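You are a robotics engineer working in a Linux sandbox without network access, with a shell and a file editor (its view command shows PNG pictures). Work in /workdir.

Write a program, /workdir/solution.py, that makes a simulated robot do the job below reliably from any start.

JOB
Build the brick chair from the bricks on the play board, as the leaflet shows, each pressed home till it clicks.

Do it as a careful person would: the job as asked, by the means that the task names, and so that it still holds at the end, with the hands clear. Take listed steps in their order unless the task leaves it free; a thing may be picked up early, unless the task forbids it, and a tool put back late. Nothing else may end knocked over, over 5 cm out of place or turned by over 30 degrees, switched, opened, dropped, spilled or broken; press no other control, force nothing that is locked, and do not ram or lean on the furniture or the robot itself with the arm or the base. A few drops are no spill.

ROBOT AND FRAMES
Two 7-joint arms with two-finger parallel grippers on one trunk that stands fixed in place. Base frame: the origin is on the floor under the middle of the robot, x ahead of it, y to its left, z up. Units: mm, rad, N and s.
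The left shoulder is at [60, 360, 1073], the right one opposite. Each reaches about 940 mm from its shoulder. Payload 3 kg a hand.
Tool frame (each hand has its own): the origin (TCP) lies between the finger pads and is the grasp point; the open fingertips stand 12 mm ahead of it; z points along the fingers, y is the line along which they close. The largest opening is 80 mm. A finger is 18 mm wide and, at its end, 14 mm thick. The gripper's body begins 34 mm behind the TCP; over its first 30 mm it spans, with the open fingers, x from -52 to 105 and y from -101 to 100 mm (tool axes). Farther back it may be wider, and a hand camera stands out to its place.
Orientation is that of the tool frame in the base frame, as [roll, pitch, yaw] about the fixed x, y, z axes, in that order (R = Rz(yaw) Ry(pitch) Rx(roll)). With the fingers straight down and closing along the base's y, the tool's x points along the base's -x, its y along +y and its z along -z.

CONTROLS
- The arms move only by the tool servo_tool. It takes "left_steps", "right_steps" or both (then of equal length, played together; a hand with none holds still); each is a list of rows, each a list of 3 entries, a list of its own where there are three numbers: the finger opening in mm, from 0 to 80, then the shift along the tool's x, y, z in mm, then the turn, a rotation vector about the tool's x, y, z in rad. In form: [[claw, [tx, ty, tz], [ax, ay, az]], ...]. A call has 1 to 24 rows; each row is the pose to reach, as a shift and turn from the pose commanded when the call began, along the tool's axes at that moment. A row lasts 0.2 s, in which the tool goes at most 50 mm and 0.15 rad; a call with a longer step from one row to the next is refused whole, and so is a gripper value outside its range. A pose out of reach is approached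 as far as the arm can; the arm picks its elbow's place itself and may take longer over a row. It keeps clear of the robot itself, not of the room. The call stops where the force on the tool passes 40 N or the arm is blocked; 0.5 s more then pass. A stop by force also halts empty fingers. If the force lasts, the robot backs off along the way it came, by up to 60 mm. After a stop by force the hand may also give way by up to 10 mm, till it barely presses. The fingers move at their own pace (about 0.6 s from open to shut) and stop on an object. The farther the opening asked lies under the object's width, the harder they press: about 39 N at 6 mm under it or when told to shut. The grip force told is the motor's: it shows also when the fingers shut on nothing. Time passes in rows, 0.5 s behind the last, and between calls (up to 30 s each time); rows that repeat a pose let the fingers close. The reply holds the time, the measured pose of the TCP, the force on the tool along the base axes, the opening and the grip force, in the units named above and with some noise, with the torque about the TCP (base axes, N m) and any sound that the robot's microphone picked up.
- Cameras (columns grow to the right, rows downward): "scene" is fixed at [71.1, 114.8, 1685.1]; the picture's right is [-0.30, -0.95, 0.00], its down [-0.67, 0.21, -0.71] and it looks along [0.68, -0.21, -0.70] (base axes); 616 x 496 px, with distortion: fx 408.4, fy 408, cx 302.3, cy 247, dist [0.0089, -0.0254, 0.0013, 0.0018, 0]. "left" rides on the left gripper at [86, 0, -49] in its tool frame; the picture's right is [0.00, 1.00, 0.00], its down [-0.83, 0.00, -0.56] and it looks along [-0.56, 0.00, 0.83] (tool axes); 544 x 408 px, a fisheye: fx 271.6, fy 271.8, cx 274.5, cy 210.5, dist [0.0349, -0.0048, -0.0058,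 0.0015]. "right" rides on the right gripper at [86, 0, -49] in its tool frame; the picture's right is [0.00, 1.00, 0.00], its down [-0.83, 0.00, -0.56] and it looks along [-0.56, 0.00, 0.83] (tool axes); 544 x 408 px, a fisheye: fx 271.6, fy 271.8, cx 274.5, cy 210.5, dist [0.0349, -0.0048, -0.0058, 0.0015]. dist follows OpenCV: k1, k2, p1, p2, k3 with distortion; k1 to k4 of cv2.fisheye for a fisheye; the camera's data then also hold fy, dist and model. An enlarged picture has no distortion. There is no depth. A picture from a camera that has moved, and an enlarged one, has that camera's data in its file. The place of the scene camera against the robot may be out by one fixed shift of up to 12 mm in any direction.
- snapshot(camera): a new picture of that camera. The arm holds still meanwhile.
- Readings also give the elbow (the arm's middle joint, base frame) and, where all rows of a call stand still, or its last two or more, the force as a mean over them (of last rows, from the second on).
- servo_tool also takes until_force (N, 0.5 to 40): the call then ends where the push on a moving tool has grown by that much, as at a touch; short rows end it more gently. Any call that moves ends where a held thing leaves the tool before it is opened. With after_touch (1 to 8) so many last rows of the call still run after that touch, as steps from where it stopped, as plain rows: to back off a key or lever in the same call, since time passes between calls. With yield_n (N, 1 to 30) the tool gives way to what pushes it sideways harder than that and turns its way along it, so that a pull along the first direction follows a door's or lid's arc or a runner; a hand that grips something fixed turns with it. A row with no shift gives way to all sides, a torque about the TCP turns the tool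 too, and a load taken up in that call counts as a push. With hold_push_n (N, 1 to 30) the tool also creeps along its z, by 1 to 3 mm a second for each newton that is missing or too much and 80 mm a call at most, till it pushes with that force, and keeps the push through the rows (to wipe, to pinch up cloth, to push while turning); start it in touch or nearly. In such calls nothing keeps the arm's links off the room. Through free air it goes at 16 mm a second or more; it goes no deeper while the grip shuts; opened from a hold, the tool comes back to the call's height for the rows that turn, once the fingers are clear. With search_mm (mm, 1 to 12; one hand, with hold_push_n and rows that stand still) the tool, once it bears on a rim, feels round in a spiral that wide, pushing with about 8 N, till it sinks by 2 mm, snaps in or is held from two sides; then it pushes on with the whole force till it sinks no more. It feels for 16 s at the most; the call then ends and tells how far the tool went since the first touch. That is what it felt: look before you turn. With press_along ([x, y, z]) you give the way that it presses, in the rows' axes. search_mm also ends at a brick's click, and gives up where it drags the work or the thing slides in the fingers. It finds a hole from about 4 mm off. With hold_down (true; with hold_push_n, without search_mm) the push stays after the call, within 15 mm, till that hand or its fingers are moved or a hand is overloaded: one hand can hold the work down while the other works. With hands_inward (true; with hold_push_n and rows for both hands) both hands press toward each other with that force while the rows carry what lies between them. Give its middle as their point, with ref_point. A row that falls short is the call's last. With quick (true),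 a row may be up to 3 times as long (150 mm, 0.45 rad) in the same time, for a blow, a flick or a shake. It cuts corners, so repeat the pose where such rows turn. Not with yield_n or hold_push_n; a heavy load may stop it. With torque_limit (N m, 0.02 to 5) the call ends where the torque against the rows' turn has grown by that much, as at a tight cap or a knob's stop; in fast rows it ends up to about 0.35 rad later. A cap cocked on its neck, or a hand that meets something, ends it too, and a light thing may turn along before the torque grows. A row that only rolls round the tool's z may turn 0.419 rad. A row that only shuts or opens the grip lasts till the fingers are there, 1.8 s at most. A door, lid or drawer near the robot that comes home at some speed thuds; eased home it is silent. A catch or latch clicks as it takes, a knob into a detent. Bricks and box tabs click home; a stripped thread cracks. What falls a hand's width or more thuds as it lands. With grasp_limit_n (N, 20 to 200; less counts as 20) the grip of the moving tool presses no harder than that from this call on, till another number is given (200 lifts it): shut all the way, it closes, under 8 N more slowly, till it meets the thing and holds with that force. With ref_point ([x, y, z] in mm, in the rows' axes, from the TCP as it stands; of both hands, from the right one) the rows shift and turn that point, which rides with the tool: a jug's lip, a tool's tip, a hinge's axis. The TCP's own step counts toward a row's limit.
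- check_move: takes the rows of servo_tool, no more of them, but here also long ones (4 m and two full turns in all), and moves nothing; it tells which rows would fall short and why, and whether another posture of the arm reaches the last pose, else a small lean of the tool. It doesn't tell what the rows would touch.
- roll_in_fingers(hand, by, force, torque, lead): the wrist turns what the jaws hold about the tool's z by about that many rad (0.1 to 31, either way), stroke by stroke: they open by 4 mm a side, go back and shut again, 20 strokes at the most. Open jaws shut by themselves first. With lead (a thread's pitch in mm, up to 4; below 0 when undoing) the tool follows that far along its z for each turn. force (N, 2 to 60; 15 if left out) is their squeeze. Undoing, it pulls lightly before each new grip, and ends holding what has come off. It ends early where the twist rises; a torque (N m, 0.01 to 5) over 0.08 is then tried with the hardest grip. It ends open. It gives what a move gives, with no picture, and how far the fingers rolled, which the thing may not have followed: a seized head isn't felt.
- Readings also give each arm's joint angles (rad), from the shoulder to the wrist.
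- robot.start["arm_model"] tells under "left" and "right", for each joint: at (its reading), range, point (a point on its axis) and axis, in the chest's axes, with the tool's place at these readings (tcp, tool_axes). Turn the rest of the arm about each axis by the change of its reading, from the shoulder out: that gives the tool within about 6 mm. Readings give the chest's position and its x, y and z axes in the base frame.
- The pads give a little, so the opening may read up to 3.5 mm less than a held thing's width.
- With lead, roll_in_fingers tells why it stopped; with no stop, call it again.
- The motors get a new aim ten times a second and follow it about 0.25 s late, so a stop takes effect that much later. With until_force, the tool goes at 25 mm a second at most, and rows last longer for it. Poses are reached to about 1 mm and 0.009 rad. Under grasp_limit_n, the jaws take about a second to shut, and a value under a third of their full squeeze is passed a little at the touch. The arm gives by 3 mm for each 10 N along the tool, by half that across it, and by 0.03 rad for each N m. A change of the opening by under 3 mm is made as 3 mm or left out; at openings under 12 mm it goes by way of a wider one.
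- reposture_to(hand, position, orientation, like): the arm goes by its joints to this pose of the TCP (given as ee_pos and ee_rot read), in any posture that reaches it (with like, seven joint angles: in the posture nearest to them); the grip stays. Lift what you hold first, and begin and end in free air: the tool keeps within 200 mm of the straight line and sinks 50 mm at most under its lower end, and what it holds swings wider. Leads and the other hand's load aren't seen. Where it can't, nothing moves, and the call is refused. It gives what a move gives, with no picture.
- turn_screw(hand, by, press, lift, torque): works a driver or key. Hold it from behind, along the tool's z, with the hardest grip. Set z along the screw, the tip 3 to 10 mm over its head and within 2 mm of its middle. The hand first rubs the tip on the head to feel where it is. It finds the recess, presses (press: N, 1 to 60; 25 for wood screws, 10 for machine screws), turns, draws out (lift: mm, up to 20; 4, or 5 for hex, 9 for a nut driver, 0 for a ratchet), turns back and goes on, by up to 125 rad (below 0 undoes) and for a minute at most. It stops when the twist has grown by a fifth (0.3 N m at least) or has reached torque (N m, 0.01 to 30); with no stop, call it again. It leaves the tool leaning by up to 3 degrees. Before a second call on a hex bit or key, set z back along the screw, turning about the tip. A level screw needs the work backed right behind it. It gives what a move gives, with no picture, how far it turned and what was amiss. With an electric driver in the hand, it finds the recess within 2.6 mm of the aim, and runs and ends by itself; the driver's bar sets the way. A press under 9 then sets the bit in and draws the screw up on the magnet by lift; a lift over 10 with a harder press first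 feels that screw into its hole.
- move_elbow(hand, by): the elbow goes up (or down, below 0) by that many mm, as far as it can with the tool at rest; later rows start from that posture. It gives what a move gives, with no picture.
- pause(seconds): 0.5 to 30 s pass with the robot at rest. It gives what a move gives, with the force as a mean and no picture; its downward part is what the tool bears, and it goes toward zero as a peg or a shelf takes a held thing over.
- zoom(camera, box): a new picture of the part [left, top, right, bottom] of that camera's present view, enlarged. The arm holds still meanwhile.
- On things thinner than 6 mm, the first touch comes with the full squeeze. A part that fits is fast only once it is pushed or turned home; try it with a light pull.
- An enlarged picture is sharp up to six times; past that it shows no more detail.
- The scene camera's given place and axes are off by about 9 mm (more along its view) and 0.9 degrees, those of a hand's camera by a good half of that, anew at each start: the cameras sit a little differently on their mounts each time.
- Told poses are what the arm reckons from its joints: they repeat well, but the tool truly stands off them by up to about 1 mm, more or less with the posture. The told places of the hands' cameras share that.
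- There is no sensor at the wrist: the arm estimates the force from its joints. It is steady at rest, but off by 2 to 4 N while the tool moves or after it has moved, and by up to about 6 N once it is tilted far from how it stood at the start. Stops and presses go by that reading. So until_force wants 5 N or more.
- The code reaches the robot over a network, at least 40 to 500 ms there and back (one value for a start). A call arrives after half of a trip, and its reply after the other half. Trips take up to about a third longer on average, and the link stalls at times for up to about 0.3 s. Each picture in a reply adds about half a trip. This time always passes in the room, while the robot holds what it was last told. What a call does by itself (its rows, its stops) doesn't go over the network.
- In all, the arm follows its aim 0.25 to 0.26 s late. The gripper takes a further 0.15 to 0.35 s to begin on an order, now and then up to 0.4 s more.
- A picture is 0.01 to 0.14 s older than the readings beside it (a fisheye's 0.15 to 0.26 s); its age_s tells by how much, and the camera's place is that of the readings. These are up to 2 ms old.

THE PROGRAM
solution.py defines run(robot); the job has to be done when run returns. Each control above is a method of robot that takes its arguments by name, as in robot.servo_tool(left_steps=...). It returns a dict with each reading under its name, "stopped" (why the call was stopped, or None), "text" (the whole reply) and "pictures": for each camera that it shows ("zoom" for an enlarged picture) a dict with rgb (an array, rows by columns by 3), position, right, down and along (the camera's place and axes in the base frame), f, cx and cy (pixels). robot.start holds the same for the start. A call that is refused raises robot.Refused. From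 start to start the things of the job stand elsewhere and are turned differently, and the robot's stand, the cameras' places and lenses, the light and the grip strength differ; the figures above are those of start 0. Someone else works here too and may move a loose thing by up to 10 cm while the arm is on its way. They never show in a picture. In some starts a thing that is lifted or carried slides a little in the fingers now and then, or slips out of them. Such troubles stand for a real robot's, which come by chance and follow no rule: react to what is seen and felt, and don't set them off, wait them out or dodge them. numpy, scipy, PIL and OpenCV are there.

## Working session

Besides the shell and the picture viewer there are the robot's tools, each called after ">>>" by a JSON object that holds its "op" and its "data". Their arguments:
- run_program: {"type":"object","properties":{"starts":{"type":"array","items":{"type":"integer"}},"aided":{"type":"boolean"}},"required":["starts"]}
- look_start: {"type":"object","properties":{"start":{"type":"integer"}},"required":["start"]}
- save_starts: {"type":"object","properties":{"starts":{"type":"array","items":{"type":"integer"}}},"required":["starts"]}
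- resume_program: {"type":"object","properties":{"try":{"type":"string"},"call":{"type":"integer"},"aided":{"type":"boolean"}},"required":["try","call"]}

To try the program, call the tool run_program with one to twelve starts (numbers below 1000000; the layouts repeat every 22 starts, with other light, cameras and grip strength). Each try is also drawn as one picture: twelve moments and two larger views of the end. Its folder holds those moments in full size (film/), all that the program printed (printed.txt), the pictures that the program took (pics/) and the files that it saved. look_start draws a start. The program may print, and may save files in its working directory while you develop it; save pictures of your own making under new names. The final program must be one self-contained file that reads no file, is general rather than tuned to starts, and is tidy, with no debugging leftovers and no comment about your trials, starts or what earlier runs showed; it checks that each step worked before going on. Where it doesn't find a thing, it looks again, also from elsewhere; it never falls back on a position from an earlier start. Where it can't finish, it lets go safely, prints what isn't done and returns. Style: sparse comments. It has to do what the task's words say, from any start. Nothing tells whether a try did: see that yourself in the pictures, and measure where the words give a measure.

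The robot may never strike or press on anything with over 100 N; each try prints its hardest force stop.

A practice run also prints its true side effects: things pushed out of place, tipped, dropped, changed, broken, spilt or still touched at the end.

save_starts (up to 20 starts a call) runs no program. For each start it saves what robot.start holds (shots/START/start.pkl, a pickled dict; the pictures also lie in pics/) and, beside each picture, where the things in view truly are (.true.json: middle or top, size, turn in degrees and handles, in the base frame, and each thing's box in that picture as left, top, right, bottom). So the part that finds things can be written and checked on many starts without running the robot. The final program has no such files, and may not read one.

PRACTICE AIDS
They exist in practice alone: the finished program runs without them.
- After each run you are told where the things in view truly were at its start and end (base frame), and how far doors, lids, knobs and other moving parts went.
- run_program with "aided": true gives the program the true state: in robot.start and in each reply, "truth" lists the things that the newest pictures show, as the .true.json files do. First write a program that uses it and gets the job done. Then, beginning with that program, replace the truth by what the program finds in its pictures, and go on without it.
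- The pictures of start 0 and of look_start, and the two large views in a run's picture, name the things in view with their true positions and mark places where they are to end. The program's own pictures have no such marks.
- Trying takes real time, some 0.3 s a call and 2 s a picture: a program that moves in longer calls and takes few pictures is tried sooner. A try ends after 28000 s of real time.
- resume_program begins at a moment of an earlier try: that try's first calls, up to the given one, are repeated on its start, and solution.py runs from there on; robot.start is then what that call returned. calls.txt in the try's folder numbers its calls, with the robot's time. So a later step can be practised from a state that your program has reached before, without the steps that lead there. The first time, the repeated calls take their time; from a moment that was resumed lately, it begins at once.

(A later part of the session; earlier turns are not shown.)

```bash
cd /workdir; sed -n 1,510p solution.py
```

```text
"""Builds the brick chair of the leaflet, guided by the two hand cameras."""
import itertools
from collections import Counter, namedtuple
from contextlib import suppress
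from copy import copy
from dataclasses import dataclass
from functools import lru_cache

import cv2
import numpy as np
from scipy import ndimage
from scipy.sparse.csgraph import connected_components
from scipy.spatial import cKDTree
from scipy.spatial.transform import Rotation

PITCH, BRICK, PLATE, PLAY = 16.0, 19.2, 6.4, 0.22
STUD_R, HOLE_R, STUD_H = 4.65, 2.93, 4.4
WALL, TUBE_RADII = 3.0, (6.5, 4.65)
UP = np.array([0.0, 0.0, 1.0])

Kind = namedtuple("Kind", "name colour nx ny height")
BASE = Kind("green base plate", "green", 8, 6, PLATE)
LEG = Kind("brown 2x2 brick", "brown", 2, 2, BRICK)
BEAM = Kind("yellow 2x8 brick", "yellow", 8, 2, BRICK)
SLAT = Kind("red 2x6 plate", "red", 6, 2, PLATE)
POST = Kind("yellow 2x2 brick", "yellow", 2, 2, BRICK)
RAIL = Kind("orange 2x6 plate", "orange", 6, 2, PLATE)
CREST = Kind("orange 2x6 brick", "orange", 6, 2, BRICK)
KINDS = (BASE, BEAM, POST, CREST, RAIL, SLAT, LEG)

# The leaflet's order: kind, its middle in studs (x towards the chair's front), its layer in plates, quarter turns.
LEAFLET = [(LEG, -3, -2, 1, 0), (LEG, -3, 2, 1, 0), (LEG, 3, -2, 1, 0), (LEG, 3, 2, 1, 0),
           (BEAM, 0, -2, 4, 0), (BEAM, 0, 2, 4, 0), (SLAT, 0, 0, 7, 1), (SLAT, 3, 0, 7, 1),
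           (POST, -3, -2, 7, 0), (POST, -3, 2, 7, 0), (RAIL, -3, 0, 10, 1),
           (POST, -3, -2, 11, 0), (POST, -3, 2, 11, 0), (CREST, -3, 0, 14, 1)]
LEGS = 4


class Trouble(Exception):
    """A step did not go as planned."""


# ---------------------------------------------------------------- geometry

def pose(position=(0, 0, 0), turn=(0, 0, 0)):
    T = np.eye(4)
    T[:3, :3] = Rotation.from_rotvec(turn).as_matrix()
    T[:3, 3] = position
    return T


def flat(position, yaw):
    return pose(position, (0, 0, yaw))


def inv(T):
    out = np.eye(4)
    out[:3, :3] = T[:3, :3].T
    out[:3, 3] = -T[:3, :3].T @ T[:3, 3]
    return out


def apply(T, points):
    return np.asarray(points, float) @ T[:3, :3].T + T[:3, 3]


def turn_of(T):
    return Rotation.from_matrix(T[:3, :3]).as_rotvec()


def yaw_of(T):
    return np.arctan2(T[1, 0], T[0, 0])


def tilt_of(T):
    return np.arccos(np.clip(T[2, 2], -1, 1))


def tumbled(T):
    return tilt_of(T) > 0.9


def shifted(T, by):
    return pose(by) @ T


def norm(v):
    return np.linalg.norm(v, axis=-1)


def unit(v):
    return v / np.maximum(norm(v), 1e-9)[..., None]


def wrap(angle, period=2 * np.pi):
    return (angle + period / 2) % period - period / 2


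def half_size(kind):
    return np.array([kind.nx * PITCH / 2 - PLAY, kind.ny * PITCH / 2 - PLAY, kind.height / 2])


def middle(kind, T):
    return apply(T, (0, 0, kind.height / 2))


@lru_cache(None)
def studs(kind):
    return np.array([((i - (kind.nx - 1) / 2) * PITCH, (j - (kind.ny - 1) / 2) * PITCH)
                     for i in range(kind.nx) for j in range(kind.ny)])


def bounds(kind, with_studs=True):
    x, y, _ = half_size(kind)
    return np.array([[-x, -y, 0], [x, y, kind.height + STUD_H * with_studs]])


def corners(box):
    return np.array(list(itertools.product(*np.transpose(box))))


def segment(a, b, step):
    a, b = np.array(a, float), np.array(b, float)
    n = max(2, int(round(norm(b - a) / step)))
    return a + np.outer((np.arange(n) + 0.5) / n, b - a), np.tile(unit(b - a), (n, 1))


def circle(centre, radius, n):
    a = (np.arange(n) + 0.5) * 2 * np.pi / n
    c, s = np.cos(a), np.sin(a)
    return centre + radius * np.c_[c, s, 0 * a], np.c_[-s, c, 0 * a]


def crosses_box(points, eye, box):
    ray = eye - points
    ray[np.abs(ray) < 1e-9] = 1e-9
    a, b = (box[0] - points) / ray, (box[1] - points) / ray
    enter, leave = np.minimum(a, b).max(1), np.maximum(a, b).min(1)
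    return (leave > np.maximum(enter, 0)) & (enter < 1)


def crosses_piece(points, eye, kind, margin):
    """Whether the sight lines from points to eye (all in the piece's frame) pass through the piece."""
    hit = crosses_box(points, eye, bounds(kind, False) + [[-margin], [margin]])
    k = np.flatnonzero(crosses_box(points, eye, bounds(kind) + [[-margin], [margin]]) & ~hit)
    points, ray = points[k], eye - points[k]
    rise = np.where(np.abs(ray[:, 2]) < 1e-6, 1e-6, ray[:, 2])
    ends = (np.array([[kind.height], [kind.height + STUD_H + margin]]) - points[:, 2]) / rise
    t0, t1 = np.clip(np.sort(ends, axis=0), 0, 1)[..., None]
    to_stud, across = studs(kind) - points[:, None, :2], ray[:, None, :2]
    t = np.clip((to_stud * across).sum(-1) / np.maximum((across ** 2).sum(-1), 1e-9), t0, t1)
    hit[k] = (norm(to_stud - t[..., None] * across) < STUD_R + margin).any(1)
    return hit


def box_distance(points, box):
    """Distance from points to a box, below zero inside it."""
    out = np.maximum(box[0] - points, points - box[1])
    return norm(np.maximum(out, 0)) + np.minimum(out.max(-1), 0)


def surface(box, step):
    """Points all over the faces of a box."""
    axes = [np.linspace(a, b, int((b - a) / step) + 2) for a, b in np.transpose(box)]
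    points = np.stack(np.meshgrid(*axes), -1).reshape(-1, 3)
    return points[((points == box[0]) | (points == box[1])).any(1)]


@lru_cache(None)
def skin(kind):
    return surface(bounds(kind), 6)


def skins(pieces):
    return np.vstack([apply(T, skin(kind)) for kind, T in pieces] + [np.zeros((0, 3))])


def overlap(a, b):
    """Whether two pieces, each given as (kind, pose), would take up the same space."""
    return any(box_distance(apply(inv(T) @ P, np.insert(studs(other), 2, other.height / 2 + 2, axis=1)), bounds(kind)).min() < 0
               for (kind, T), (other, P) in ((a, b), (b, a)))


def alone(kind):
    return [(kind, np.eye(4))]


def placed(parts, T):
    return [(kind, T @ slot) for kind, slot in parts]


def symmetries(kind):
    return [flat((0, 0, 0), k * np.pi / 2) for k in range(0, 4, 1 if kind.nx == kind.ny else 2)]


CHAIR = [(BASE, np.eye(4))] + [(kind, flat((x * PITCH, y * PITCH, layer * PLATE), quarter * np.pi / 2))
                               for kind, x, y, layer, quarter in LEAFLET]


# ---------------------------------------------------------------- pictures

def camera_pose(picture):
    T = np.eye(4)
    axes = np.array([picture["right"], picture["down"], picture["along"]], float).T
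    T[:3, :3] = Rotation.from_matrix(axes).as_matrix()
    T[:3, 3] = picture["position"]
    return T


class View:
    """A picture with its lens and the pose of its camera."""

    def __init__(self, picture, camera, tool=None, gap=80.0, gains=1.0):
        self.rgb = np.asarray(picture["rgb"], np.float32) * np.float32(gains)
        self.focal = np.array([picture["f"], picture.get("fy", picture["f"])], float)
        self.centre = np.array([picture["cx"], picture["cy"]], float)
        self.dist = picture["dist"] if picture.get("model") == "fisheye" else None
        self.size = np.array(self.rgb.shape[1::-1])
        self.camera, self.tool, self.gap = camera, tool, gap
        self._edges = {}

    @property
    def eye(self):
        return self.camera[:3, 3]

    def project(self, points):
        p = apply(inv(self.camera), points)
        if self.dist is None:
            return p[..., :2] / np.maximum(p[..., 2:], 1e-3) * self.focal + self.centre
        r = np.maximum(norm(p[..., :2]), 1e-9)
        angle = np.minimum(np.arctan2(r, p[..., 2]), 1.7)
        bent = angle * np.polyval([*self.dist[::-1], 1], angle ** 2)
        return p[..., :2] * (bent / r)[..., None] * self.focal + self.centre

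    def rays(self, pixels):
        q = (np.asarray(pixels, float) - self.centre) / self.focal
        if self.dist is None:
            return unit(np.concatenate([q, np.ones_like(q[..., :1])], -1)) @ self.camera[:3, :3].T
        angle = bent = norm(q)
        for _ in range(6):
            angle = bent / np.polyval([*self.dist[::-1], 1], angle ** 2)
        ray = np.concatenate([unit(q) * np.sin(angle)[..., None], np.cos(angle)[..., None]], -1)
        return ray @ self.camera[:3, :3].T

    def at_height(self, pixels, z):
        ray = self.rays(pixels)
        return self.eye + ray * ((z - self.eye[2]) / np.minimum(ray[..., 2], -1e-3))[..., None]

    def inside(self, pixels, border=3):
        ok = np.all((pixels > border) & (pixels < self.size - 1 - border), axis=-1)
        if self.dist is not None:
            ok &= norm((pixels - self.centre) / self.focal) < 1.03
        return ok

    def scale(self, point):
        """Pixels to the millimetre at a point."""
        a, b = self.project([point, point + self.camera[:3, 0]])
        return norm(b - a)

    def edges(self, blur):
        """Colour gradients as doubled-angle vectors, so that an edge's sign plays no part."""
        if blur not in self._edges:
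            image = cv2.GaussianBlur(np.sqrt(self.rgb + 8), (0, 0), blur)
            gx, gy = (cv2.Sobel(image, -1, *d, ksize=3, scale=blur / 8) for d in ((1, 0), (0, 1)))
            self._edges[blur] = np.dstack([(gx * gx - gy * gy).sum(2), 2 * (gx * gy).sum(2)])
        return self._edges[blur]

    def clear(self, points, pieces=()):
        """Which points are in the picture and hidden neither by the hand nor by the given pieces."""
        seen = self.inside(self.project(points))
        if self.tool is not None:
            back = inv(self.tool)
            for box in finger_shadows(self.gap):
                seen &= ~crosses_box(apply(back, points), apply(back, self.eye), box)
        for kind, T in pieces:
            back = inv(T)
            seen &= ~crosses_piece(apply(back, points), apply(back, self.eye), kind, 0.8)
        return seen


def sample(image, pixels):
    pixels = np.asarray(pixels, np.float32)
    grid = pixels.reshape(-1, 1, 2) if pixels.ndim < 3 else pixels
    values = cv2.remap(image, grid, None, cv2.INTER_LINEAR, borderMode=cv2.BORDER_REPLICATE)
    return values.reshape(pixels.shape[:-1] + image.shape[2:])


def finger_shadows(gap):
    boxes = [np.array([[-34, -104, -110], [34, 104, -35.0]])]
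    for (y0, y1, z0, z1) in ((0.8, 16, -9, 13), (6, 23, -20, -8), (12, 29, -50, -19)):
        box = np.array([[-11.5, gap / 2 + y0, z0], [11.5, gap / 2 + y1, z1]])
        boxes += [box, np.sort(box * [1, -1, 1], axis=0)]
    return boxes


# Hue in degrees, saturation, and brightness against the board.
COLOURS = {"green": ((100, 170), (0.25, 1), (0.12, 9)), "yellow": ((27.5, 50), (0.45, 1), (0.5, 9)),
           "orange": ((11, 27.5), (0.63, 1), (0.55, 9)), "red": ((-20, 10), (0.5, 1), (0.3, 9)),
           "brown": ((12, 32), (0.24, 0.75), (0.16, 0.62))}


def has_colour(rgb, colour, white=None):
    hsv = cv2.cvtColor(np.float32(rgb).reshape(-1, 1, 3), cv2.COLOR_RGB2HSV).reshape(np.shape(rgb))
    values = [wrap(hsv[..., 0], 360), hsv[..., 1]] + ([hsv[..., 2] / white] if white else [])
    return np.all([(low <= v) & (v <= high) for v, (low, high) in zip(values, COLOURS[colour])], axis=0)


def colour_share(view, parts, T, white=None, others=()):
    """Share of a body's outline that shows the right colour; None where too little of it is in sight."""
    pieces, right = placed(parts, T), []
    for k, (kind, P) in enumerate(pieces):
        points = apply(P, surface(bounds(kind, False) + [[2.5], [-2.5]], 4))
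        points = points[view.clear(points, [*others, *pieces[:k], *pieces[k + 1:]])]
        if len(points):
            right.extend(has_colour(sample(view.rgb, view.project(points)), kind.colour, white))
    return np.mean(right) if len(right) > 40 else None


# ---------------------------------------------------------------- fitting edge models

@lru_cache(None)
def piece_edges(kind, step=1.6, around=16):
    c = corners(bounds(kind, False))
    parts = [segment(a, b, step) for a, b in itertools.combinations(c, 2) if np.sum(a != b) == 1]
    for x, y in studs(kind):
        top = np.array([x, y, kind.height + STUD_H])
        parts += [circle(top, HOLE_R, around), circle(top, STUD_R, around),
                  circle(top - STUD_H * UP, STUD_R, around)]
    if kind.nx == 2:
        rim = (c - WALL * np.sign(c))[[0, 2, 6, 4, 0]]
        parts += [*map(segment, rim, rim[1:], [step] * 4), *(circle(np.zeros(3), r, around) for r in TUBE_RADII)]
    return tuple(np.vstack(p) for p in zip(*parts))


def visible_edges(view, parts, T, others=()):
    """Points and tangents, in T's frame, of the edges that show on parts joined as one body."""
    found = []
    for k, (kind, slot) in enumerate(parts):
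        points, tangents = piece_edges(kind)
        seen = np.flatnonzero(~crosses_piece(points, apply(inv(T @ slot), view.eye), kind, -0.05))
        seen = seen[view.clear(apply(T @ slot, points[seen]), [*others, *placed(parts[:k] + parts[k + 1:], T)])]
        found.append((apply(slot, points[seen]), tangents[seen] @ slot[:3, :3].T))
    return tuple(np.vstack(f) for f in zip(*found))


def normals_in(view, points, tangents):
    pixels = view.project(points)
    along = unit(view.project(points + 0.1 * tangents) - pixels)
    return pixels, np.stack([-along[..., 1], along[..., 0]], -1)


def doubled(normals):
    x, y = normals[..., 0], normals[..., 1]
    return np.stack([x * x - y * y, 2 * x * y], -1)


def edge_candidates(view, pixels, normals, reach):
    """Offsets and strengths of the picture's edges along each normal."""
    offsets = np.arange(-np.ceil(reach) - 1, np.ceil(reach) + 2)
    field = sample(view.edges(1.0), pixels[:, None] + offsets[:, None] * normals[:, None])
    g = np.sqrt(np.maximum((field * doubled(normals)[:, None]).sum(-1), 0))
    a, b, c = g[:, :-2], g[:, 1:-1], g[:, 2:]
    peak = (b >= a) & (b > c)
    place = offsets[1:-1] + np.where(peak, 0.5 * (a - c) / np.minimum(a - 2 * b + c, -1e-6), 0)
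    return place, peak * b * b / (b * b + 0.02)


def fit_edges(models, T, reach, prior=None):
    """Moves pose T till its edges lie on the pictures' edges.

    models lists (view, points, tangents) in T's frame; reach is the doubt in mm;
    prior is (pose, six deviations along its axes). Returns the pose and a score from 0 to 1.
    """
    score, floor = 0.0, 0.22
    for width in (reach, max(reach / 2.5, floor), floor):
        jac, place, strength, scale = [], [], [], []
        for view, points, tangents in models:
            if len(points) < 10:
                continue
            px = view.scale(apply(T, points.mean(0)))
            pixels, normals = normals_in(view, apply(T, points), tangents @ T[:3, :3].T)
            nudges = [pose(d[:3], d[3:]) for d in np.eye(6) * 1e-4]
            jac.append(np.stack([((view.project(apply(T @ d, points)) - pixels) * normals).sum(1)
                                 for d in nudges], 1) / 1e-4 / px)
            where, how = edge_candidates(view, pixels, normals, 2.5 * width * px + 1)
            best = np.argsort(-how * np.exp(-(where / (3 * width * px + 2)) ** 2), axis=1)[:, :4]
            place.append(np.take_along_axis(where, best, 1) / px)
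            strength.append(np.take_along_axis(how, best, 1))
            scale.append(np.full(len(points), px))
        if not jac:
            return T, 0.0
        jac, place, strength, scale = (np.concatenate(v) for v in (jac, place, strength, scale))
        step = np.zeros(6)
        for spread in np.geomspace(width, max(width / 2.5, floor), 10):
            sigma = np.maximum(spread, 0.6 / scale)
            match = strength * np.exp(-0.5 * ((place - (jac @ step)[:, None]) / sigma[:, None]) ** 2)
            total = match.sum(1) + 1e-9
            weight = total / (total + 0.3) / sigma ** 2 / 20
            H = jac.T @ (jac * weight[:, None]) + np.diag([1e-3] * 3 + [1.0] * 3)
            g = jac.T @ (weight * (match * place).sum(1) / total)
            if prior is not None:
                off, firmness = inv(T) @ prior[0], np.asarray(prior[1], float) ** -2
                H, g = H + np.diag(firmness), g + firmness * np.r_[off[:3, 3], turn_of(off)]
            step = np.linalg.solve(H, g)
        T, score = T @ pose(step[:3], step[3:]), match.max(1).mean()
    return T, score


def fit_body(view, parts, poses, window, others=(), edges=None, doubt=(9, 9, 9, 0.1, 0.1, 0.1)):
    """The pose of a body, sought within window mm of the given poses, and the fit's score."""
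    def fit(T, reach):
        return fit_edges([(view, *visible_edges(view, parts, T, others))], T, reach, (T, doubt))

    def merit(found):
        return found[1] + 0.5 * (colour_share(view, parts, found[0], others=others) or 0)

    edges = edges or visible_edges(view, parts, poses[0], others)
    if len(edges[0]) < 40:
        return poses[0], 0.0
    sparse = [e[::len(e) // 500 + 1] for e in edges]
    fits = [fit(T, 1.5) for T in match_poses(view, [(T, *sparse) for T in poses], window, 2)]
    best = fit(max(fits, key=lambda f: f[1])[0], 0.8)
    # Studs repeat, so a fit may sit a whole stud off, or crosswise on the bare base plate.
    steps = [pose(side * PITCH * np.eye(3)[k]) for k, n in enumerate(parts[0][0][2:4]) if n > 2 for side in (1, -1)]
    if [kind for kind, _ in parts] == [BASE]:
        steps += [flat((x, y, 0), np.pi / 2) for x, y in itertools.product((PITCH, -PITCH), repeat=2)]
    for _ in range(4 if steps else 0):
        rival = max((fit(best[0] @ step, 0.8) for step in steps), key=merit)
        if merit(rival) < merit(best) + 0.01:
            break
        best = rival
    return best


def match_poses(view, models, window, keep=5):
    """Slides each (pose, points, tangents) over the picture by up to window mm; returns the best poses."""
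    anchor = apply(models[0][0], models[0][1].mean(0))
    px = view.scale(anchor)
    shrink = min(1.0, 1.3 / px)
    field = view.edges(round(max(1.0, 0.3 * px), 1))
    field = cv2.resize(field / (norm(field)[..., None] + 0.03), None, fx=shrink, fy=shrink, interpolation=cv2.INTER_AREA)
    field = cv2.GaussianBlur(field, (0, 0), 0.8)
    w = int(np.ceil(window * px * shrink))
    padded = np.pad(field[..., 0] - 1j * field[..., 1], w + 1).astype(np.complex64)
    windows = np.lib.stride_tricks.sliding_window_view(padded, (2 * w + 1, 2 * w + 1))
    found = []
    for T, points, tangents in models:
        pixels, normals = normals_in(view, apply(T, points), tangents @ T[:3, :3].T)
        x, y = np.clip(np.rint((pixels + 0.5) * shrink + 0.5).astype(int), 0, np.array(windows.shape[1::-1]) - 1).T
        wanted = (doubled(normals) @ [1, 1j]).astype(np.complex64)
        score = (wanted @ windows[y, x].reshape(len(x), -1)).real.reshape(2 * w + 1, -1) / len(x)
        for _ in range(2):
            row, col = np.unravel_index(score.argmax(), score.shape)
            found.append((score[row, col], T, apply(T, points.mean(0)), np.array([col - w, row - w]) / shrink))
            score[max(row - 8, 0):row + 9, max(col - 8, 0):col + 9] = -1
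    best = []
    for _, T, centre, slide in sorted(found, key=lambda f: -f[0])[:60]:
        ray = view.rays(view.project(centre) + slide)
        T = shifted(T, view.eye + ray * norm(centre - view.eye) - centre)
        if all(norm(T[:3, 3] - P[:3, 3]) > 3 or norm(turn_of(inv(P) @ T)) > 0.2 for P in best):
            best.append(T)
            if len(best) == keep:
                break
    return best


# ---------------------------------------------------------------- camera calibration on the fingers

# Straight edges of one shut finger, and the front edge of the gripper's body, in the tool frame.
FINGER_EDGES = np.array([
    [8.3, 11.9, 7.90, 8.3, 3.4, 7.90], [8.9, 8.15, 7.5, 8.9, 8.1, -6.5], [8.8, 12.9, 7.1, 8.8, 13.0, -6.5],
    [8.1, 6.72, -8.2, -8.8, 6.78, -8.15], [-8.8, 6.2, -7.48, -8.8, 3.3, -7.48],
    [8.85, 14.33, -8.2, 10.35, 22.88, -23.38], [9.05, 6.57, -8.06, 10.25, 15.46, -23.38],
    [-8.4, 6.55, -7.8, -9.3, 12.62, -18.4], [10.4, 23.45, -24.3, 10.4, 23.48, -32.2],
    [10.5, 15.9, -25.2, 10.5, 15.9, -32.1], [10.55, 14.4, -24.72, 10.55, 11.4, -24.72]]).reshape(-1, 2, 3)
BODY_EDGE = ((14.6, -30, -35.98), (14.6, 30, -35.98))


def hand_edges(gap):
    points, tangents = (np.vstack(p) for p in zip(*(segment(a, b, 0.7) for a, b in FINGER_EDGES)))
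    points = points + [0, gap / 2, 0]
    body = segment(*BODY_EDGE, 1.0)
    return np.vstack([points, points * [1, -1, 1], body[0]]), np.vstack([tangents, tangents * [1, -1, 1], body[1]])


def fit_mount(views):
    """From views set at the told mount (tool frame): the true mount and the fit's score."""
    def fit(T, *options):
        models = []
        for view in views:
            points, tangents = hand_edges(view.gap)
            seen = view.inside(view.project(apply(T, points)))
            models.append((view, points[seen], tangents[seen]))
        return fit_edges(models, T, *options)

    first, told = views[0], views[0].camera
    tries = [(pose(first.eye * s), *hand_edges(first.gap)) for s in np.arange(-0.18, 0.19, 0.015)]
    fits = [fit(T, 2.0, (np.eye(4), [8] * 3 + [0.008] * 3)) for T in match_poses(first, tries, 16)]
    T, score = fit(max(fits, key=lambda f: f[1])[0], 0.8)
    return inv(T) @ told, score


# ---------------------------------------------------------------- arms

DOWN = pose(turn=(0, np.pi, 0))
TIP = 11.8
WRIST_BACK, WRIST_SIDE, ARM_LENGTH = 207.0, 88.0, 719.0
ROWS = 24
# Rounded edges make a held piece look farther from the camera than it is.
HELD_BIAS = -0.4
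```

```bash
cd /workdir; sed -n 510,950p solution.py
```

```text
HELD_BIAS = -0.4


def downward(position, yaw, lean=(0, 0, 0)):
    return pose(position, lean) @ flat((0, 0, 0), yaw) @ DOWN


def raised(T, height):
    return shifted(T, height * UP)


def aside(tool, by):
    """The tool shifted along level axes that share its yaw."""
    return shifted(tool, apply(flat((0, 0, 0), yaw_of(tool)), by))


def lean_of(tool):
    axis = np.cross(UP, -tool[..., :3, 2])
    return unit(axis) * np.arctan2(norm(axis), -tool[..., 2, 2])[..., None]


class Arm:
    def __init__(self, robot, side):
        self.robot, self.side = robot, side
        self.sign = 1 if side == "left" else -1
        start = robot.start
        self.shoulder = np.array(start["chest position"]) + start["arm_model"][side]["point"][0]
        self.parking = downward(self.shoulder + [270, self.sign * 120, 105], 0)
        self.usual_joints = list(start[side + "_joint angles"])
        self.read(start)
        self.aim, self.opening = self.tool, 80.0
        self.fisheye = start["pictures"][side]
        self.mount = inv(self.tool) @ camera_pose(self.fisheye)
        self.correction, self.calibrated = np.eye(4), False
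        self.gains = np.ones(3)
        self.clicks, self.shunned = 0, []
        self.bias = np.array([HELD_BIAS, 0, 0])

    def read(self, reply):
        turn = Rotation.from_euler("xyz", reply[self.side + "_ee_rot"]).as_rotvec()
        self.tool = pose(reply[self.side + "_ee_pos"], turn)
        self.force = np.array(reply[self.side + "_force"], float)
        self.gap = reply[self.side + "_finger_gap"]

    def call(self, control, **arguments):
        try:
            reply = getattr(self.robot, control)(**arguments)
        except self.robot.Refused as refusal:
            raise Trouble(f"{control} was refused: {refusal}") from None
        if self.side + "_ee_pos" in reply:
            self.read(reply)
        self.clicks += "click" in str(reply.get("heard"))
        return reply

    def rows(self, poses):
        rows, turn = [], np.zeros(3)
        for step in inv(self.aim) @ np.array(poses):
            short_way = turn_of(step)
            turn = short_way - 2 * np.pi * unit(short_way) * (norm(short_way - turn) > np.pi)
            rows.append([float(self.opening), step[:3, 3].tolist(), turn.tolist()])
        return {self.side + "_steps": rows}

    def play(self, poses, **options):
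        """Runs through the poses; returns why it ended early, or None."""
        for k in range(0, len(poses), ROWS):
            part = poses[k:k + ROWS]
            reply = self.call("servo_tool", **self.rows(part), **options)
            stopped = reply["stopped"] or ("out of reach" if "out of reach" in reply["text"] else None)
            self.aim = self.tool if stopped or "hold_push_n" in options else part[-1]
            if stopped:
                return stopped

    def can_do(self, poses):
        sparse = poses[::-(len(poses) // ROWS + 1)][::-1]
        return not self.call("check_move", **self.rows(sparse)).get(self.side + " hand would fall short")

    def twist(self, tool):
        """Heading of the arm, and the hand's yaw against it, taken from the middle of the last joint's range."""
        out = tool[..., :3, 3] - self.shoulder
        heading = np.arctan2(out[..., 1], out[..., 0]) - self.sign * np.pi / 4
        yaw = np.arctan2(-tool[..., 1, 0] - tool[..., 0, 1], tool[..., 1, 1] - tool[..., 0, 0])
        return heading, wrap(yaw - heading)

    def reach(self, tool):
        """Millimetres that the arm has to spare at these poses."""
        axis = tool[..., :3, 2]
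        wrist = tool[..., :3, 3] - WRIST_BACK * axis - self.shoulder
        along = (wrist * axis).sum(-1)
        length = np.hypot(along, norm(wrist - along[..., None] * axis) - WRIST_SIDE)
        return np.minimum(ARM_LENGTH - length, 200 * (2.65 - np.abs(self.twist(tool)[1])))

    def forearm(self, tool):
        """A frame at the forearm's end, with x towards the shoulder and y along the wrist's hinge."""
        axis = tool[:3, 2]
        wrist = tool[:3, 3] - WRIST_BACK * axis
        hinge = unit(np.cross(axis, wrist - self.shoulder))
        frame = pose(wrist - WRIST_SIDE * np.cross(hinge, axis))
        back = unit(self.shoulder - frame[:3, 3])
        frame[:3, :3] = np.c_[back, hinge, np.cross(back, hinge)]
        return frame

    def prospect(self, tool):
        """As reach, but with none to spare near poses that have led to trouble."""
        spare = self.reach(tool)
        for T in self.shunned:
            alike = (norm(tool[..., :2, 3] - T[:2, 3]) < 25) & ((tool[..., :3, :3] * T[:3, :3]).sum((-1, -2)) > 2.9)
            spare = np.where(alike, -1, spare)
        return spare

    def path(self, waypoints, step=40.0, turn=0.125):
        poses = []
        for a, b in zip([self.aim, *waypoints], waypoints):
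            lean_a, lean_b, yaw_a, yaw_b = lean_of(a), lean_of(b), sum(self.twist(a)), sum(self.twist(b))
            if abs(wrap(yaw_b - yaw_a)) < 0.2:
                yaw_b = yaw_a + wrap(yaw_b - yaw_a)
            n = int(max(norm(b[:3, 3] - a[:3, 3]) / step, (abs(yaw_b - yaw_a) + norm(lean_b - lean_a)) / turn)) + 1
            poses += [downward(a[:3, 3] + t * (b[:3, 3] - a[:3, 3]), yaw_a + t * (yaw_b - yaw_a),
                               lean_a + t * (lean_b - lean_a)) for t in np.arange(1, n + 1) / n]
        return poses

    def move(self, *waypoints, step=40.0, **options):
        poses = self.path(waypoints, step)
        return self.play(poses + poses[-1:], **options)

    def reposture(self, goal):
        self.call("reposture_to", hand=self.side, position=goal[:3, 3].tolist(), like=self.usual_joints,
                  orientation=Rotation.from_matrix(goal[:3, :3]).as_euler("xyz").tolist())
        self.aim = self.tool

    def settle(self, target, point=(0, 0, 0), within=0.3, tries=3):
        """Moves the aim till the measured yaw, and the place of a point in the tool frame, are the target's."""
        for _ in range(tries):
            shift, yaw = apply(target, point) - apply(self.tool, point), turn_of(target @ inv(self.tool))[2]
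            if norm(shift * [1, 1, 0.35]) < within and abs(yaw) < within / 60:
                break
            self.move(flat(self.aim[:3, 3] + 0.85 * shift, 0.7 * yaw) @ pose(turn=turn_of(self.aim)))

    def open_to(self, opening):
        self.opening = opening
        self.play([self.aim])

    def view(self, points=None, margin=6.0):
        """A whole picture, or one enlarged on the given points."""
        if points is None:
            picture = self.fisheye = self.call("snapshot", camera=self.side)["pictures"][self.side]
        else:
            wide = View(self.fisheye, self.tool @ self.mount)
            pixels = np.clip(wide.project(points), 0, wide.size)
            centre = np.clip((pixels.min(0) + pixels.max(0)) / 2, 30, wide.size - 30)
            half = np.maximum(np.ptp(pixels, axis=0) / 2 + margin * wide.scale(np.mean(points, 0)), 30)
            box = np.r_[np.maximum(centre - half, 0), np.minimum(centre + half, wide.size)]
            picture = self.call("zoom", camera=self.side, box=[int(v) for v in box])["pictures"]["zoom"]
        camera = camera_pose(picture) @ self.correction
        return View(picture, camera, camera @ inv(self.mount), self.gap, self.gains)

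    def calibrate(self):
        """Finds where the camera truly sits from the look of the fingers."""
        self.call("pause", seconds=0.5)
        views = []
        for opening in (40, 0, 80):
            self.open_to(opening)
            views.append(self.view(apply(self.tool, hand_edges(self.gap)[0]), 5))
        told = inv(self.tool) @ views[-1].camera @ inv(self.correction)
        for view in views:
            view.camera = told
        mount, score = fit_mount(views)
        if score > 0.45:
            self.mount, self.correction, self.calibrated = mount, inv(told) @ mount, True


# ---------------------------------------------------------------- what lies on the table

BOARD_THICKNESS = 9.0
CELL = 2.0
SLOPES = [np.zeros(3), *circle(np.zeros(3), 0.22, 6)[0], *circle(np.zeros(3), 0.45, 10)[0]]


def grid(T, half, step=CELL):
    x, y = np.meshgrid(*(np.arange(-h, h + 0.01, step) for h in half[:2]))
    return apply(T, np.dstack([x, y, 0 * x]))


def look_down(view, cells, pieces=()):
    """Colours at a grid of points, and which of the points can be seen."""
    seen = view.clear(cells.reshape(-1, 3)).reshape(cells.shape[:2])
    for kind, T in pieces:
        box = bounds(kind) + [[-4], [4]]
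        seen &= ~crosses_box(apply(inv(T), cells.reshape(-1, 3)), apply(inv(T), view.eye), box).reshape(seen.shape)
    return sample(view.rgb, view.project(cells)), seen


def patches(mask, width, least):
    """Masks of the connected patches that are at least so many cells wide and large."""
    mask = cv2.morphologyEx(np.uint8(mask), cv2.MORPH_CLOSE, np.ones((3, 3)))
    labels, n = ndimage.label(cv2.morphologyEx(mask, cv2.MORPH_OPEN, np.ones((width, width))))
    sizes = np.bincount(labels.ravel(), minlength=n + 1)[1:]
    return [labels == k + 1 for k in np.argsort(-sizes) if sizes[k] >= least]


def stereo_points(views, heights):
    """Points on whatever shows edges, from pictures taken a few centimetres apart."""
    greys = [cv2.GaussianBlur(np.sqrt(v.rgb.mean(2)), (0, 0), 0.8) for v in views]
    strength = norm(views[0].edges(1.0))
    strength[(ndimage.maximum_filter(strength, 3) > strength) | (strength < 0.03)] = 0
    pixels = np.argwhere(strength)[:, ::-1].astype(float)
    pixels = pixels[views[0].rays(pixels)[:, 2] < -0.35]
    points = np.stack([views[0].at_height(pixels, z) for z in heights], 1)
    around = np.mgrid[-4:5, -4:5].reshape(2, -1).T

    def patch(grey, where):
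        values = sample(grey, where[:, None] + around)
        return unit(values - values.mean(1, keepdims=True))

    wanted = patch(greys[0], pixels)
    fit = np.min([[(patch(grey, view.project(points[:, k])) * wanted).sum(1) for k in range(len(heights))]
                  for view, grey in zip(views[1:], greys[1:])], axis=0).T
    best = fit.argmax(1)
    rival = np.where(np.abs(np.arange(len(heights)) - best[:, None]) > 5, fit, -1).max(1)
    points, fit = points[np.arange(len(best)), best], fit.max(1)
    sure = (fit > 0.9) & (1 - rival > 2.5 * (1 - fit) + 0.03) & (best > 0) & (best < len(heights) - 1)
    return points[sure & np.all([view.clear(points) for view in views], axis=0)]


def without_ghosts(points):
    """Drops stray points, and lone straight rows of them, which come from mistaking one edge for another."""
    points = points[cKDTree(points).query(points, 7)[0][:, -1] < 20]
    tree = cKDTree(points)
    n, labels = connected_components(tree.sparse_distance_matrix(tree, 35))
    solid = [k for k in range(n) if np.sum(labels == k) > 6 and np.linalg.eigvalsh(np.cov(points[labels == k].T))[1] > 12]
    return points[np.isin(labels, solid)]


def top_edges(kind):
    points, tangents = piece_edges(kind, 3, 8)
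    top = points[:, 2] > kind.height + STUD_H / 2
    top |= (points[:, 2] == kind.height) & (np.abs(points[:, :2]) > half_size(kind)[:2] - 0.1).any(1)
    return points[top], tangents[top]


def base_guesses(view):
    """Level poses for the base plate, one for each green patch, at the distance that its size asks for."""
    level = flat(view.eye + [150, 0, -300], 0)
    cells = grid(level, (400, 450), 1.5)
    rgb, seen = look_down(view, cells)
    for patch in patches(has_colour(rgb, "green") & seen, 5, 1000)[:3]:
        centre, size, angle = cv2.minAreaRect(np.float32(cells[patch][:, :2]))
        scale = np.sqrt(np.prod(2 * half_size(BASE)[:2] + 3) / np.prod(size))
        top = view.eye + (np.array([*centre, level[2, 3]]) - view.eye) * scale
        if 1.1 < max(size) / min(size) < 1.6 and scale < 2.2:
            yield flat(top - PLATE * UP, np.radians(angle + 90 * (size[1] > size[0])))


def confirm_base(view, guess):
    poses = [shifted(guess, (guess[:3, 3] - view.eye) * s) @ flat((0, 0, 0), a)
             for s in np.arange(-0.06, 0.061, 0.015) for a in np.arange(-0.1, 0.101, 0.025)]
    T, score = fit_body(view, alone(BASE), poses, 14, edges=top_edges(BASE))
    return T if score > 0.6 and tilt_of(T) < 0.3 and (colour_share(view, alone(BASE), T) or 0) > 0.5 else None


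def upright_fits(view, kinds, centre, radius):
    """The best (kind, pose, score) of each kind of piece, studs up, on a patch of that centre and radius."""
    edges = top_edges(POST)
    squares = [(pose(centre, slope) @ flat((0, 0, -10), yaw), *edges)
               for slope in SLOPES for yaw in np.arange(0, np.pi / 2, 0.1)]
    probes = [fit_edges([(view, *edges)], T, 1.2, (T, [9] * 3 + [0.1] * 3))
              for T in match_poses(view, squares, 12 + radius / 4, 3)]
    grain = pose(centre, turn_of(max(probes, key=lambda f: f[1])[0]))
    for kind in kinds:
        window = 14 + min(abs(radius - norm(half_size(kind)[:2])), 50)
        poses = [grain @ pose((0, 0, -10), (0, 0, yaw)) @ pose(turn=(0, pitch, spin))
                 for yaw in (0, np.pi / 2)[:1 + (kind.nx > 2)]
                 for pitch in (0, -0.05, 0.05) for spin in (0, -0.025, 0.025)]
        yield kind, *fit_body(view, alone(kind), poses, window, edges=top_edges(kind))


def tumbled_fits(view, kinds, centre, radius):
    """As upright_fits, for a square brick that lies on its side, on its studs' rims or on its back."""
    def match(kind, middles, window, keep):
        poses = [T @ pose((0, 0, -kind.height / 2)) for T in middles]
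        models = [(T, *visible_edges(view, alone(kind), T)) for T in poses]
        models = [model for model in models if len(model[1]) > 40]
        return match_poses(view, models, window, keep) if models else []

    for kind in (k for k in kinds if k.nx == 2):
        level = [flat(centre + 4 * UP, yaw) @ pose(turn=(0, tilt, 0))
                 for tilt in np.radians([90, 128, 180]) for yaw in np.arange(0, 2 * np.pi, 0.1)]
        for rough in match(kind, level, 12 + radius / 4, 4):
            leaning = [pose(middle(kind, rough), slope) @ flat((0, 0, 0), yaw) @ pose(turn=turn_of(rough))
                       for slope in SLOPES for yaw in (0, -0.12, 0.12)]
            for T in [rough, *match(kind, leaning, 6, 2)]:
                yield kind, *fit_body(view, alone(kind), [T], 3)


def white_near(view, base):
    ring = apply(base, np.vstack([circle(np.zeros(3), r, 120)[0] for r in (90, 105, 120)]))
    rgb = sample(view.rgb, view.project(ring))[view.clear(ring)]
    dim = rgb.min(1)
    return np.median(rgb[(dim >= np.percentile(dim, 45)) & (dim <= np.percentile(dim, 80))], axis=0)


def board_outline(views, base):
    """Pose and half size of the white board on which the base plate lies."""
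    cells = grid(flat(base[:3, 3], 0), (640, 640))
    votes, looks = np.zeros((2,) + cells.shape[:2])
    for view in views:
        rgb, seen = look_down(view, cells)
        rgb = rgb / white_near(view, base)
        votes += seen & (rgb.min(2) > 0.55) & (rgb.min(2) > 0.72 * rgb.max(2))
        looks += seen
    near = norm(cells - base[:3, 3]) < 120
    board = max(patches(votes > 0.7 * looks, 5, 2000), key=lambda patch: (patch & near).sum())
    centre, size, angle = cv2.minAreaRect(np.float32(cells[board][:, :2]))
    turn = np.radians(angle + 90 * (size[1] > size[0]))
    return flat([*centre, base[2, 3]], turn), np.sort(size)[::-1] / 2


@dataclass(eq=False)
class Piece:
    kind: Kind
    T: np.ndarray
    laid: bool = False


class Scene:
    """The board, the chair as far as it stands, the loose pieces, and points on everything else."""

    def __init__(self, base, board, half):
        self.base, self.board, self.half = Piece(BASE, base), board, half
        self.built, self.loose, self.clutter = 1, [], np.zeros((0, 3))

    def parts(self, piece):
        return CHAIR[:self.built] if piece is self.base else alone(piece.kind)

    def pieces(self, skip=None, built=None):
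        chair = [] if skip is self.base else placed(CHAIR[:built or self.built], self.base.T)
        return chair + [(p.kind, p.T) for p in self.loose if p is not skip]

    def next_part(self):
        kind, slot = CHAIR[self.built]
        return kind, self.base.T @ slot

    def in_place(self, piece):
        kind, slot = self.next_part()
        return piece.kind is kind and norm((piece.T - slot)[:3, 3]) < 8

    def with_chair_at(self, T):
        other = copy(self)
        other.base = Piece(BASE, T)
        return other

    def without(self, pieces):
        other = copy(self)
        other.loose = [p for p in self.loose if p not in pieces]
        return other

    def missing(self):
        return Counter(kind for kind, _ in CHAIR[self.built:]) - Counter(p.kind for p in self.loose)

    def inset(self, points):
        """How far inside the board's edge the points lie."""
        return (self.half - np.abs(apply(inv(self.board), points)[..., :2])).min(-1)

    def ground(self, points, margin=0.0):
        return self.board[2, 3] - BOARD_THICKNESS * (self.inset(points) < -margin)

    def support(self, points, skip=None, margin=0.0):
        """Height of whatever lies under the points."""
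        z = self.ground(points, margin)
        for kind, T in self.pieces(skip):
            box = np.array([f(apply(pose(turn=(0, 0, -yaw_of(T))) @ T, corners(bounds(kind))), axis=0) for f in (np.min, np.max)])
            local = apply(pose(turn=(0, 0, -yaw_of(T))), points)
            over = (box_distance(local[..., :2], box[:, :2]) < margin) & (points[..., 2] > box[0, 2] + 2)
            z = np.where(over, np.maximum(z, box[1, 2]), z)
        return z

    def misfit(self, kind, T):
        """Millimetres by which a piece at that pose would float, or sink into what is under it."""
        points = apply(T, skin(kind))
        gap = (points[:, 2] - self.support(points, margin=-2)).min()
        on_studs = points[:, 2].min() > self.board[2, 3] + 4
        return max(gap, -gap - STUD_H * on_studs, 0)

    def set_clutter(self, points):
        off_base = box_distance(apply(inv(self.base.T), points), bounds(BASE)) > 40
        points = points[(points[:, 2] > self.board[2, 3] + 15) & (self.inset(points) < 0) & off_base]
        points = without_ghosts(points)
        drops = np.arange(0, 400, 20)[:, None, None] * UP
        points = (points - drops).reshape(-1, 3)
        points = points[points[:, 2] > self.board[2, 3]]
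        self.clutter = points[np.unique(np.rint(points / 12), axis=0, return_index=True)[1]]

    def add(self, piece):
        self.loose = [p for p in self.loose if not overlap((p.kind, p.T), (piece.kind, piece.T))] + [piece]
        self.clutter = self.clutter[box_distance(apply(inv(piece.T), self.clutter), bounds(piece.kind)) > 25]

    def white(self, view):
        rgb, seen = look_down(view, grid(self.board, self.half - 10, 10), self.pieces())
        return np.percentile(rgb[seen].min(1), 60) if seen.sum() > 30 else np.percentile(view.rgb.min(2), 85)

    def sightings(self, view, colour, margin):
        """Points on each patch of that colour that no known piece accounts for, the likeliest first."""
        cells = grid(shifted(self.board, 10 * UP), self.half + margin)
        alike = (colour, "yellow", "orange") if colour == "brown" else (colour,)
        rgb, seen = look_down(view, cells, [p for p in self.pieces() if p[0].colour in alike])
        rgb = cv2.GaussianBlur(rgb, (0, 0), 1.3) / self.white(view)
        mask = seen & has_colour(rgb, colour, 1.0)
        warmth = np.minimum(rgb @ np.float32([0.3, 0.7, -1]), 0.15)
        if colour == "brown":
            table = seen & (self.inset(cells) < 0) & (rgb.max(2) < 0.45)
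            mask &= warmth > 0.025 + np.percentile(np.r_[warmth[table], 0], 70) * (self.inset(cells) < 8)
        found = [p for p in patches(mask, 6, 110)
                 if np.ptp(cells[p], axis=0).max() < 270 and unit(view.eye - cells[p].mean(0))[2] > 0.6]
        return [cells[p] for p in sorted(found, key=lambda p: -min(self.inset(cells[p]).max(), 0) - 600 * warmth[p].mean())]

    def levels(self, eye, point):
        """Where along a sight line a piece could lie: on the ground, or on the pieces that the line passes over."""
        heights = self.board[2, 3] + np.arange(10, 140, 4.0)
        line = eye + (point - eye) * ((heights - eye[2]) / (point[2] - eye[2]))[:, None]
        under = self.support(line, margin=-4)
        resting = line[(np.abs(heights - under - 12) <= 2) & (under > self.board[2, 3])]
        return [np.r_[point[:2], self.ground(point) + 12], *resting]

    def identify(self, view, colour, patch):
        """The piece that an enlarged picture shows at a coloured patch, or None."""
        found, chair = [], placed(self.parts(self.base), self.base.T)
        kinds, radius = [k for k in KINDS[1:] if k.colour == colour], norm(patch - patch.mean(0)).max()
        for fits, least in ((upright_fits, 0.5), (tumbled_fits, 0.62)):
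            for centre in self.levels(view.eye, patch.mean(0)):
                for kind, T, score in fits(view, kinds, centre, radius):
                    score -= 0.015 * max(self.misfit(kind, T) - 3, 0)
                    fresh = not any(overlap((kind, T), part) for part in chair)
                    if score > least and fresh and (colour_share(view, alone(kind), T) or 0) > 0.45:
                        found.append((score - least + 0.15 * (kind.nx > 2), Piece(kind, T)))
            if any(merit > 0.15 for merit, _ in found):
                break
        return max(found, key=lambda f: f[0])[1] if found else None


# ---------------------------------------------------------------- planning

WIDTH = 2 * half_size(LEG)[1]
```

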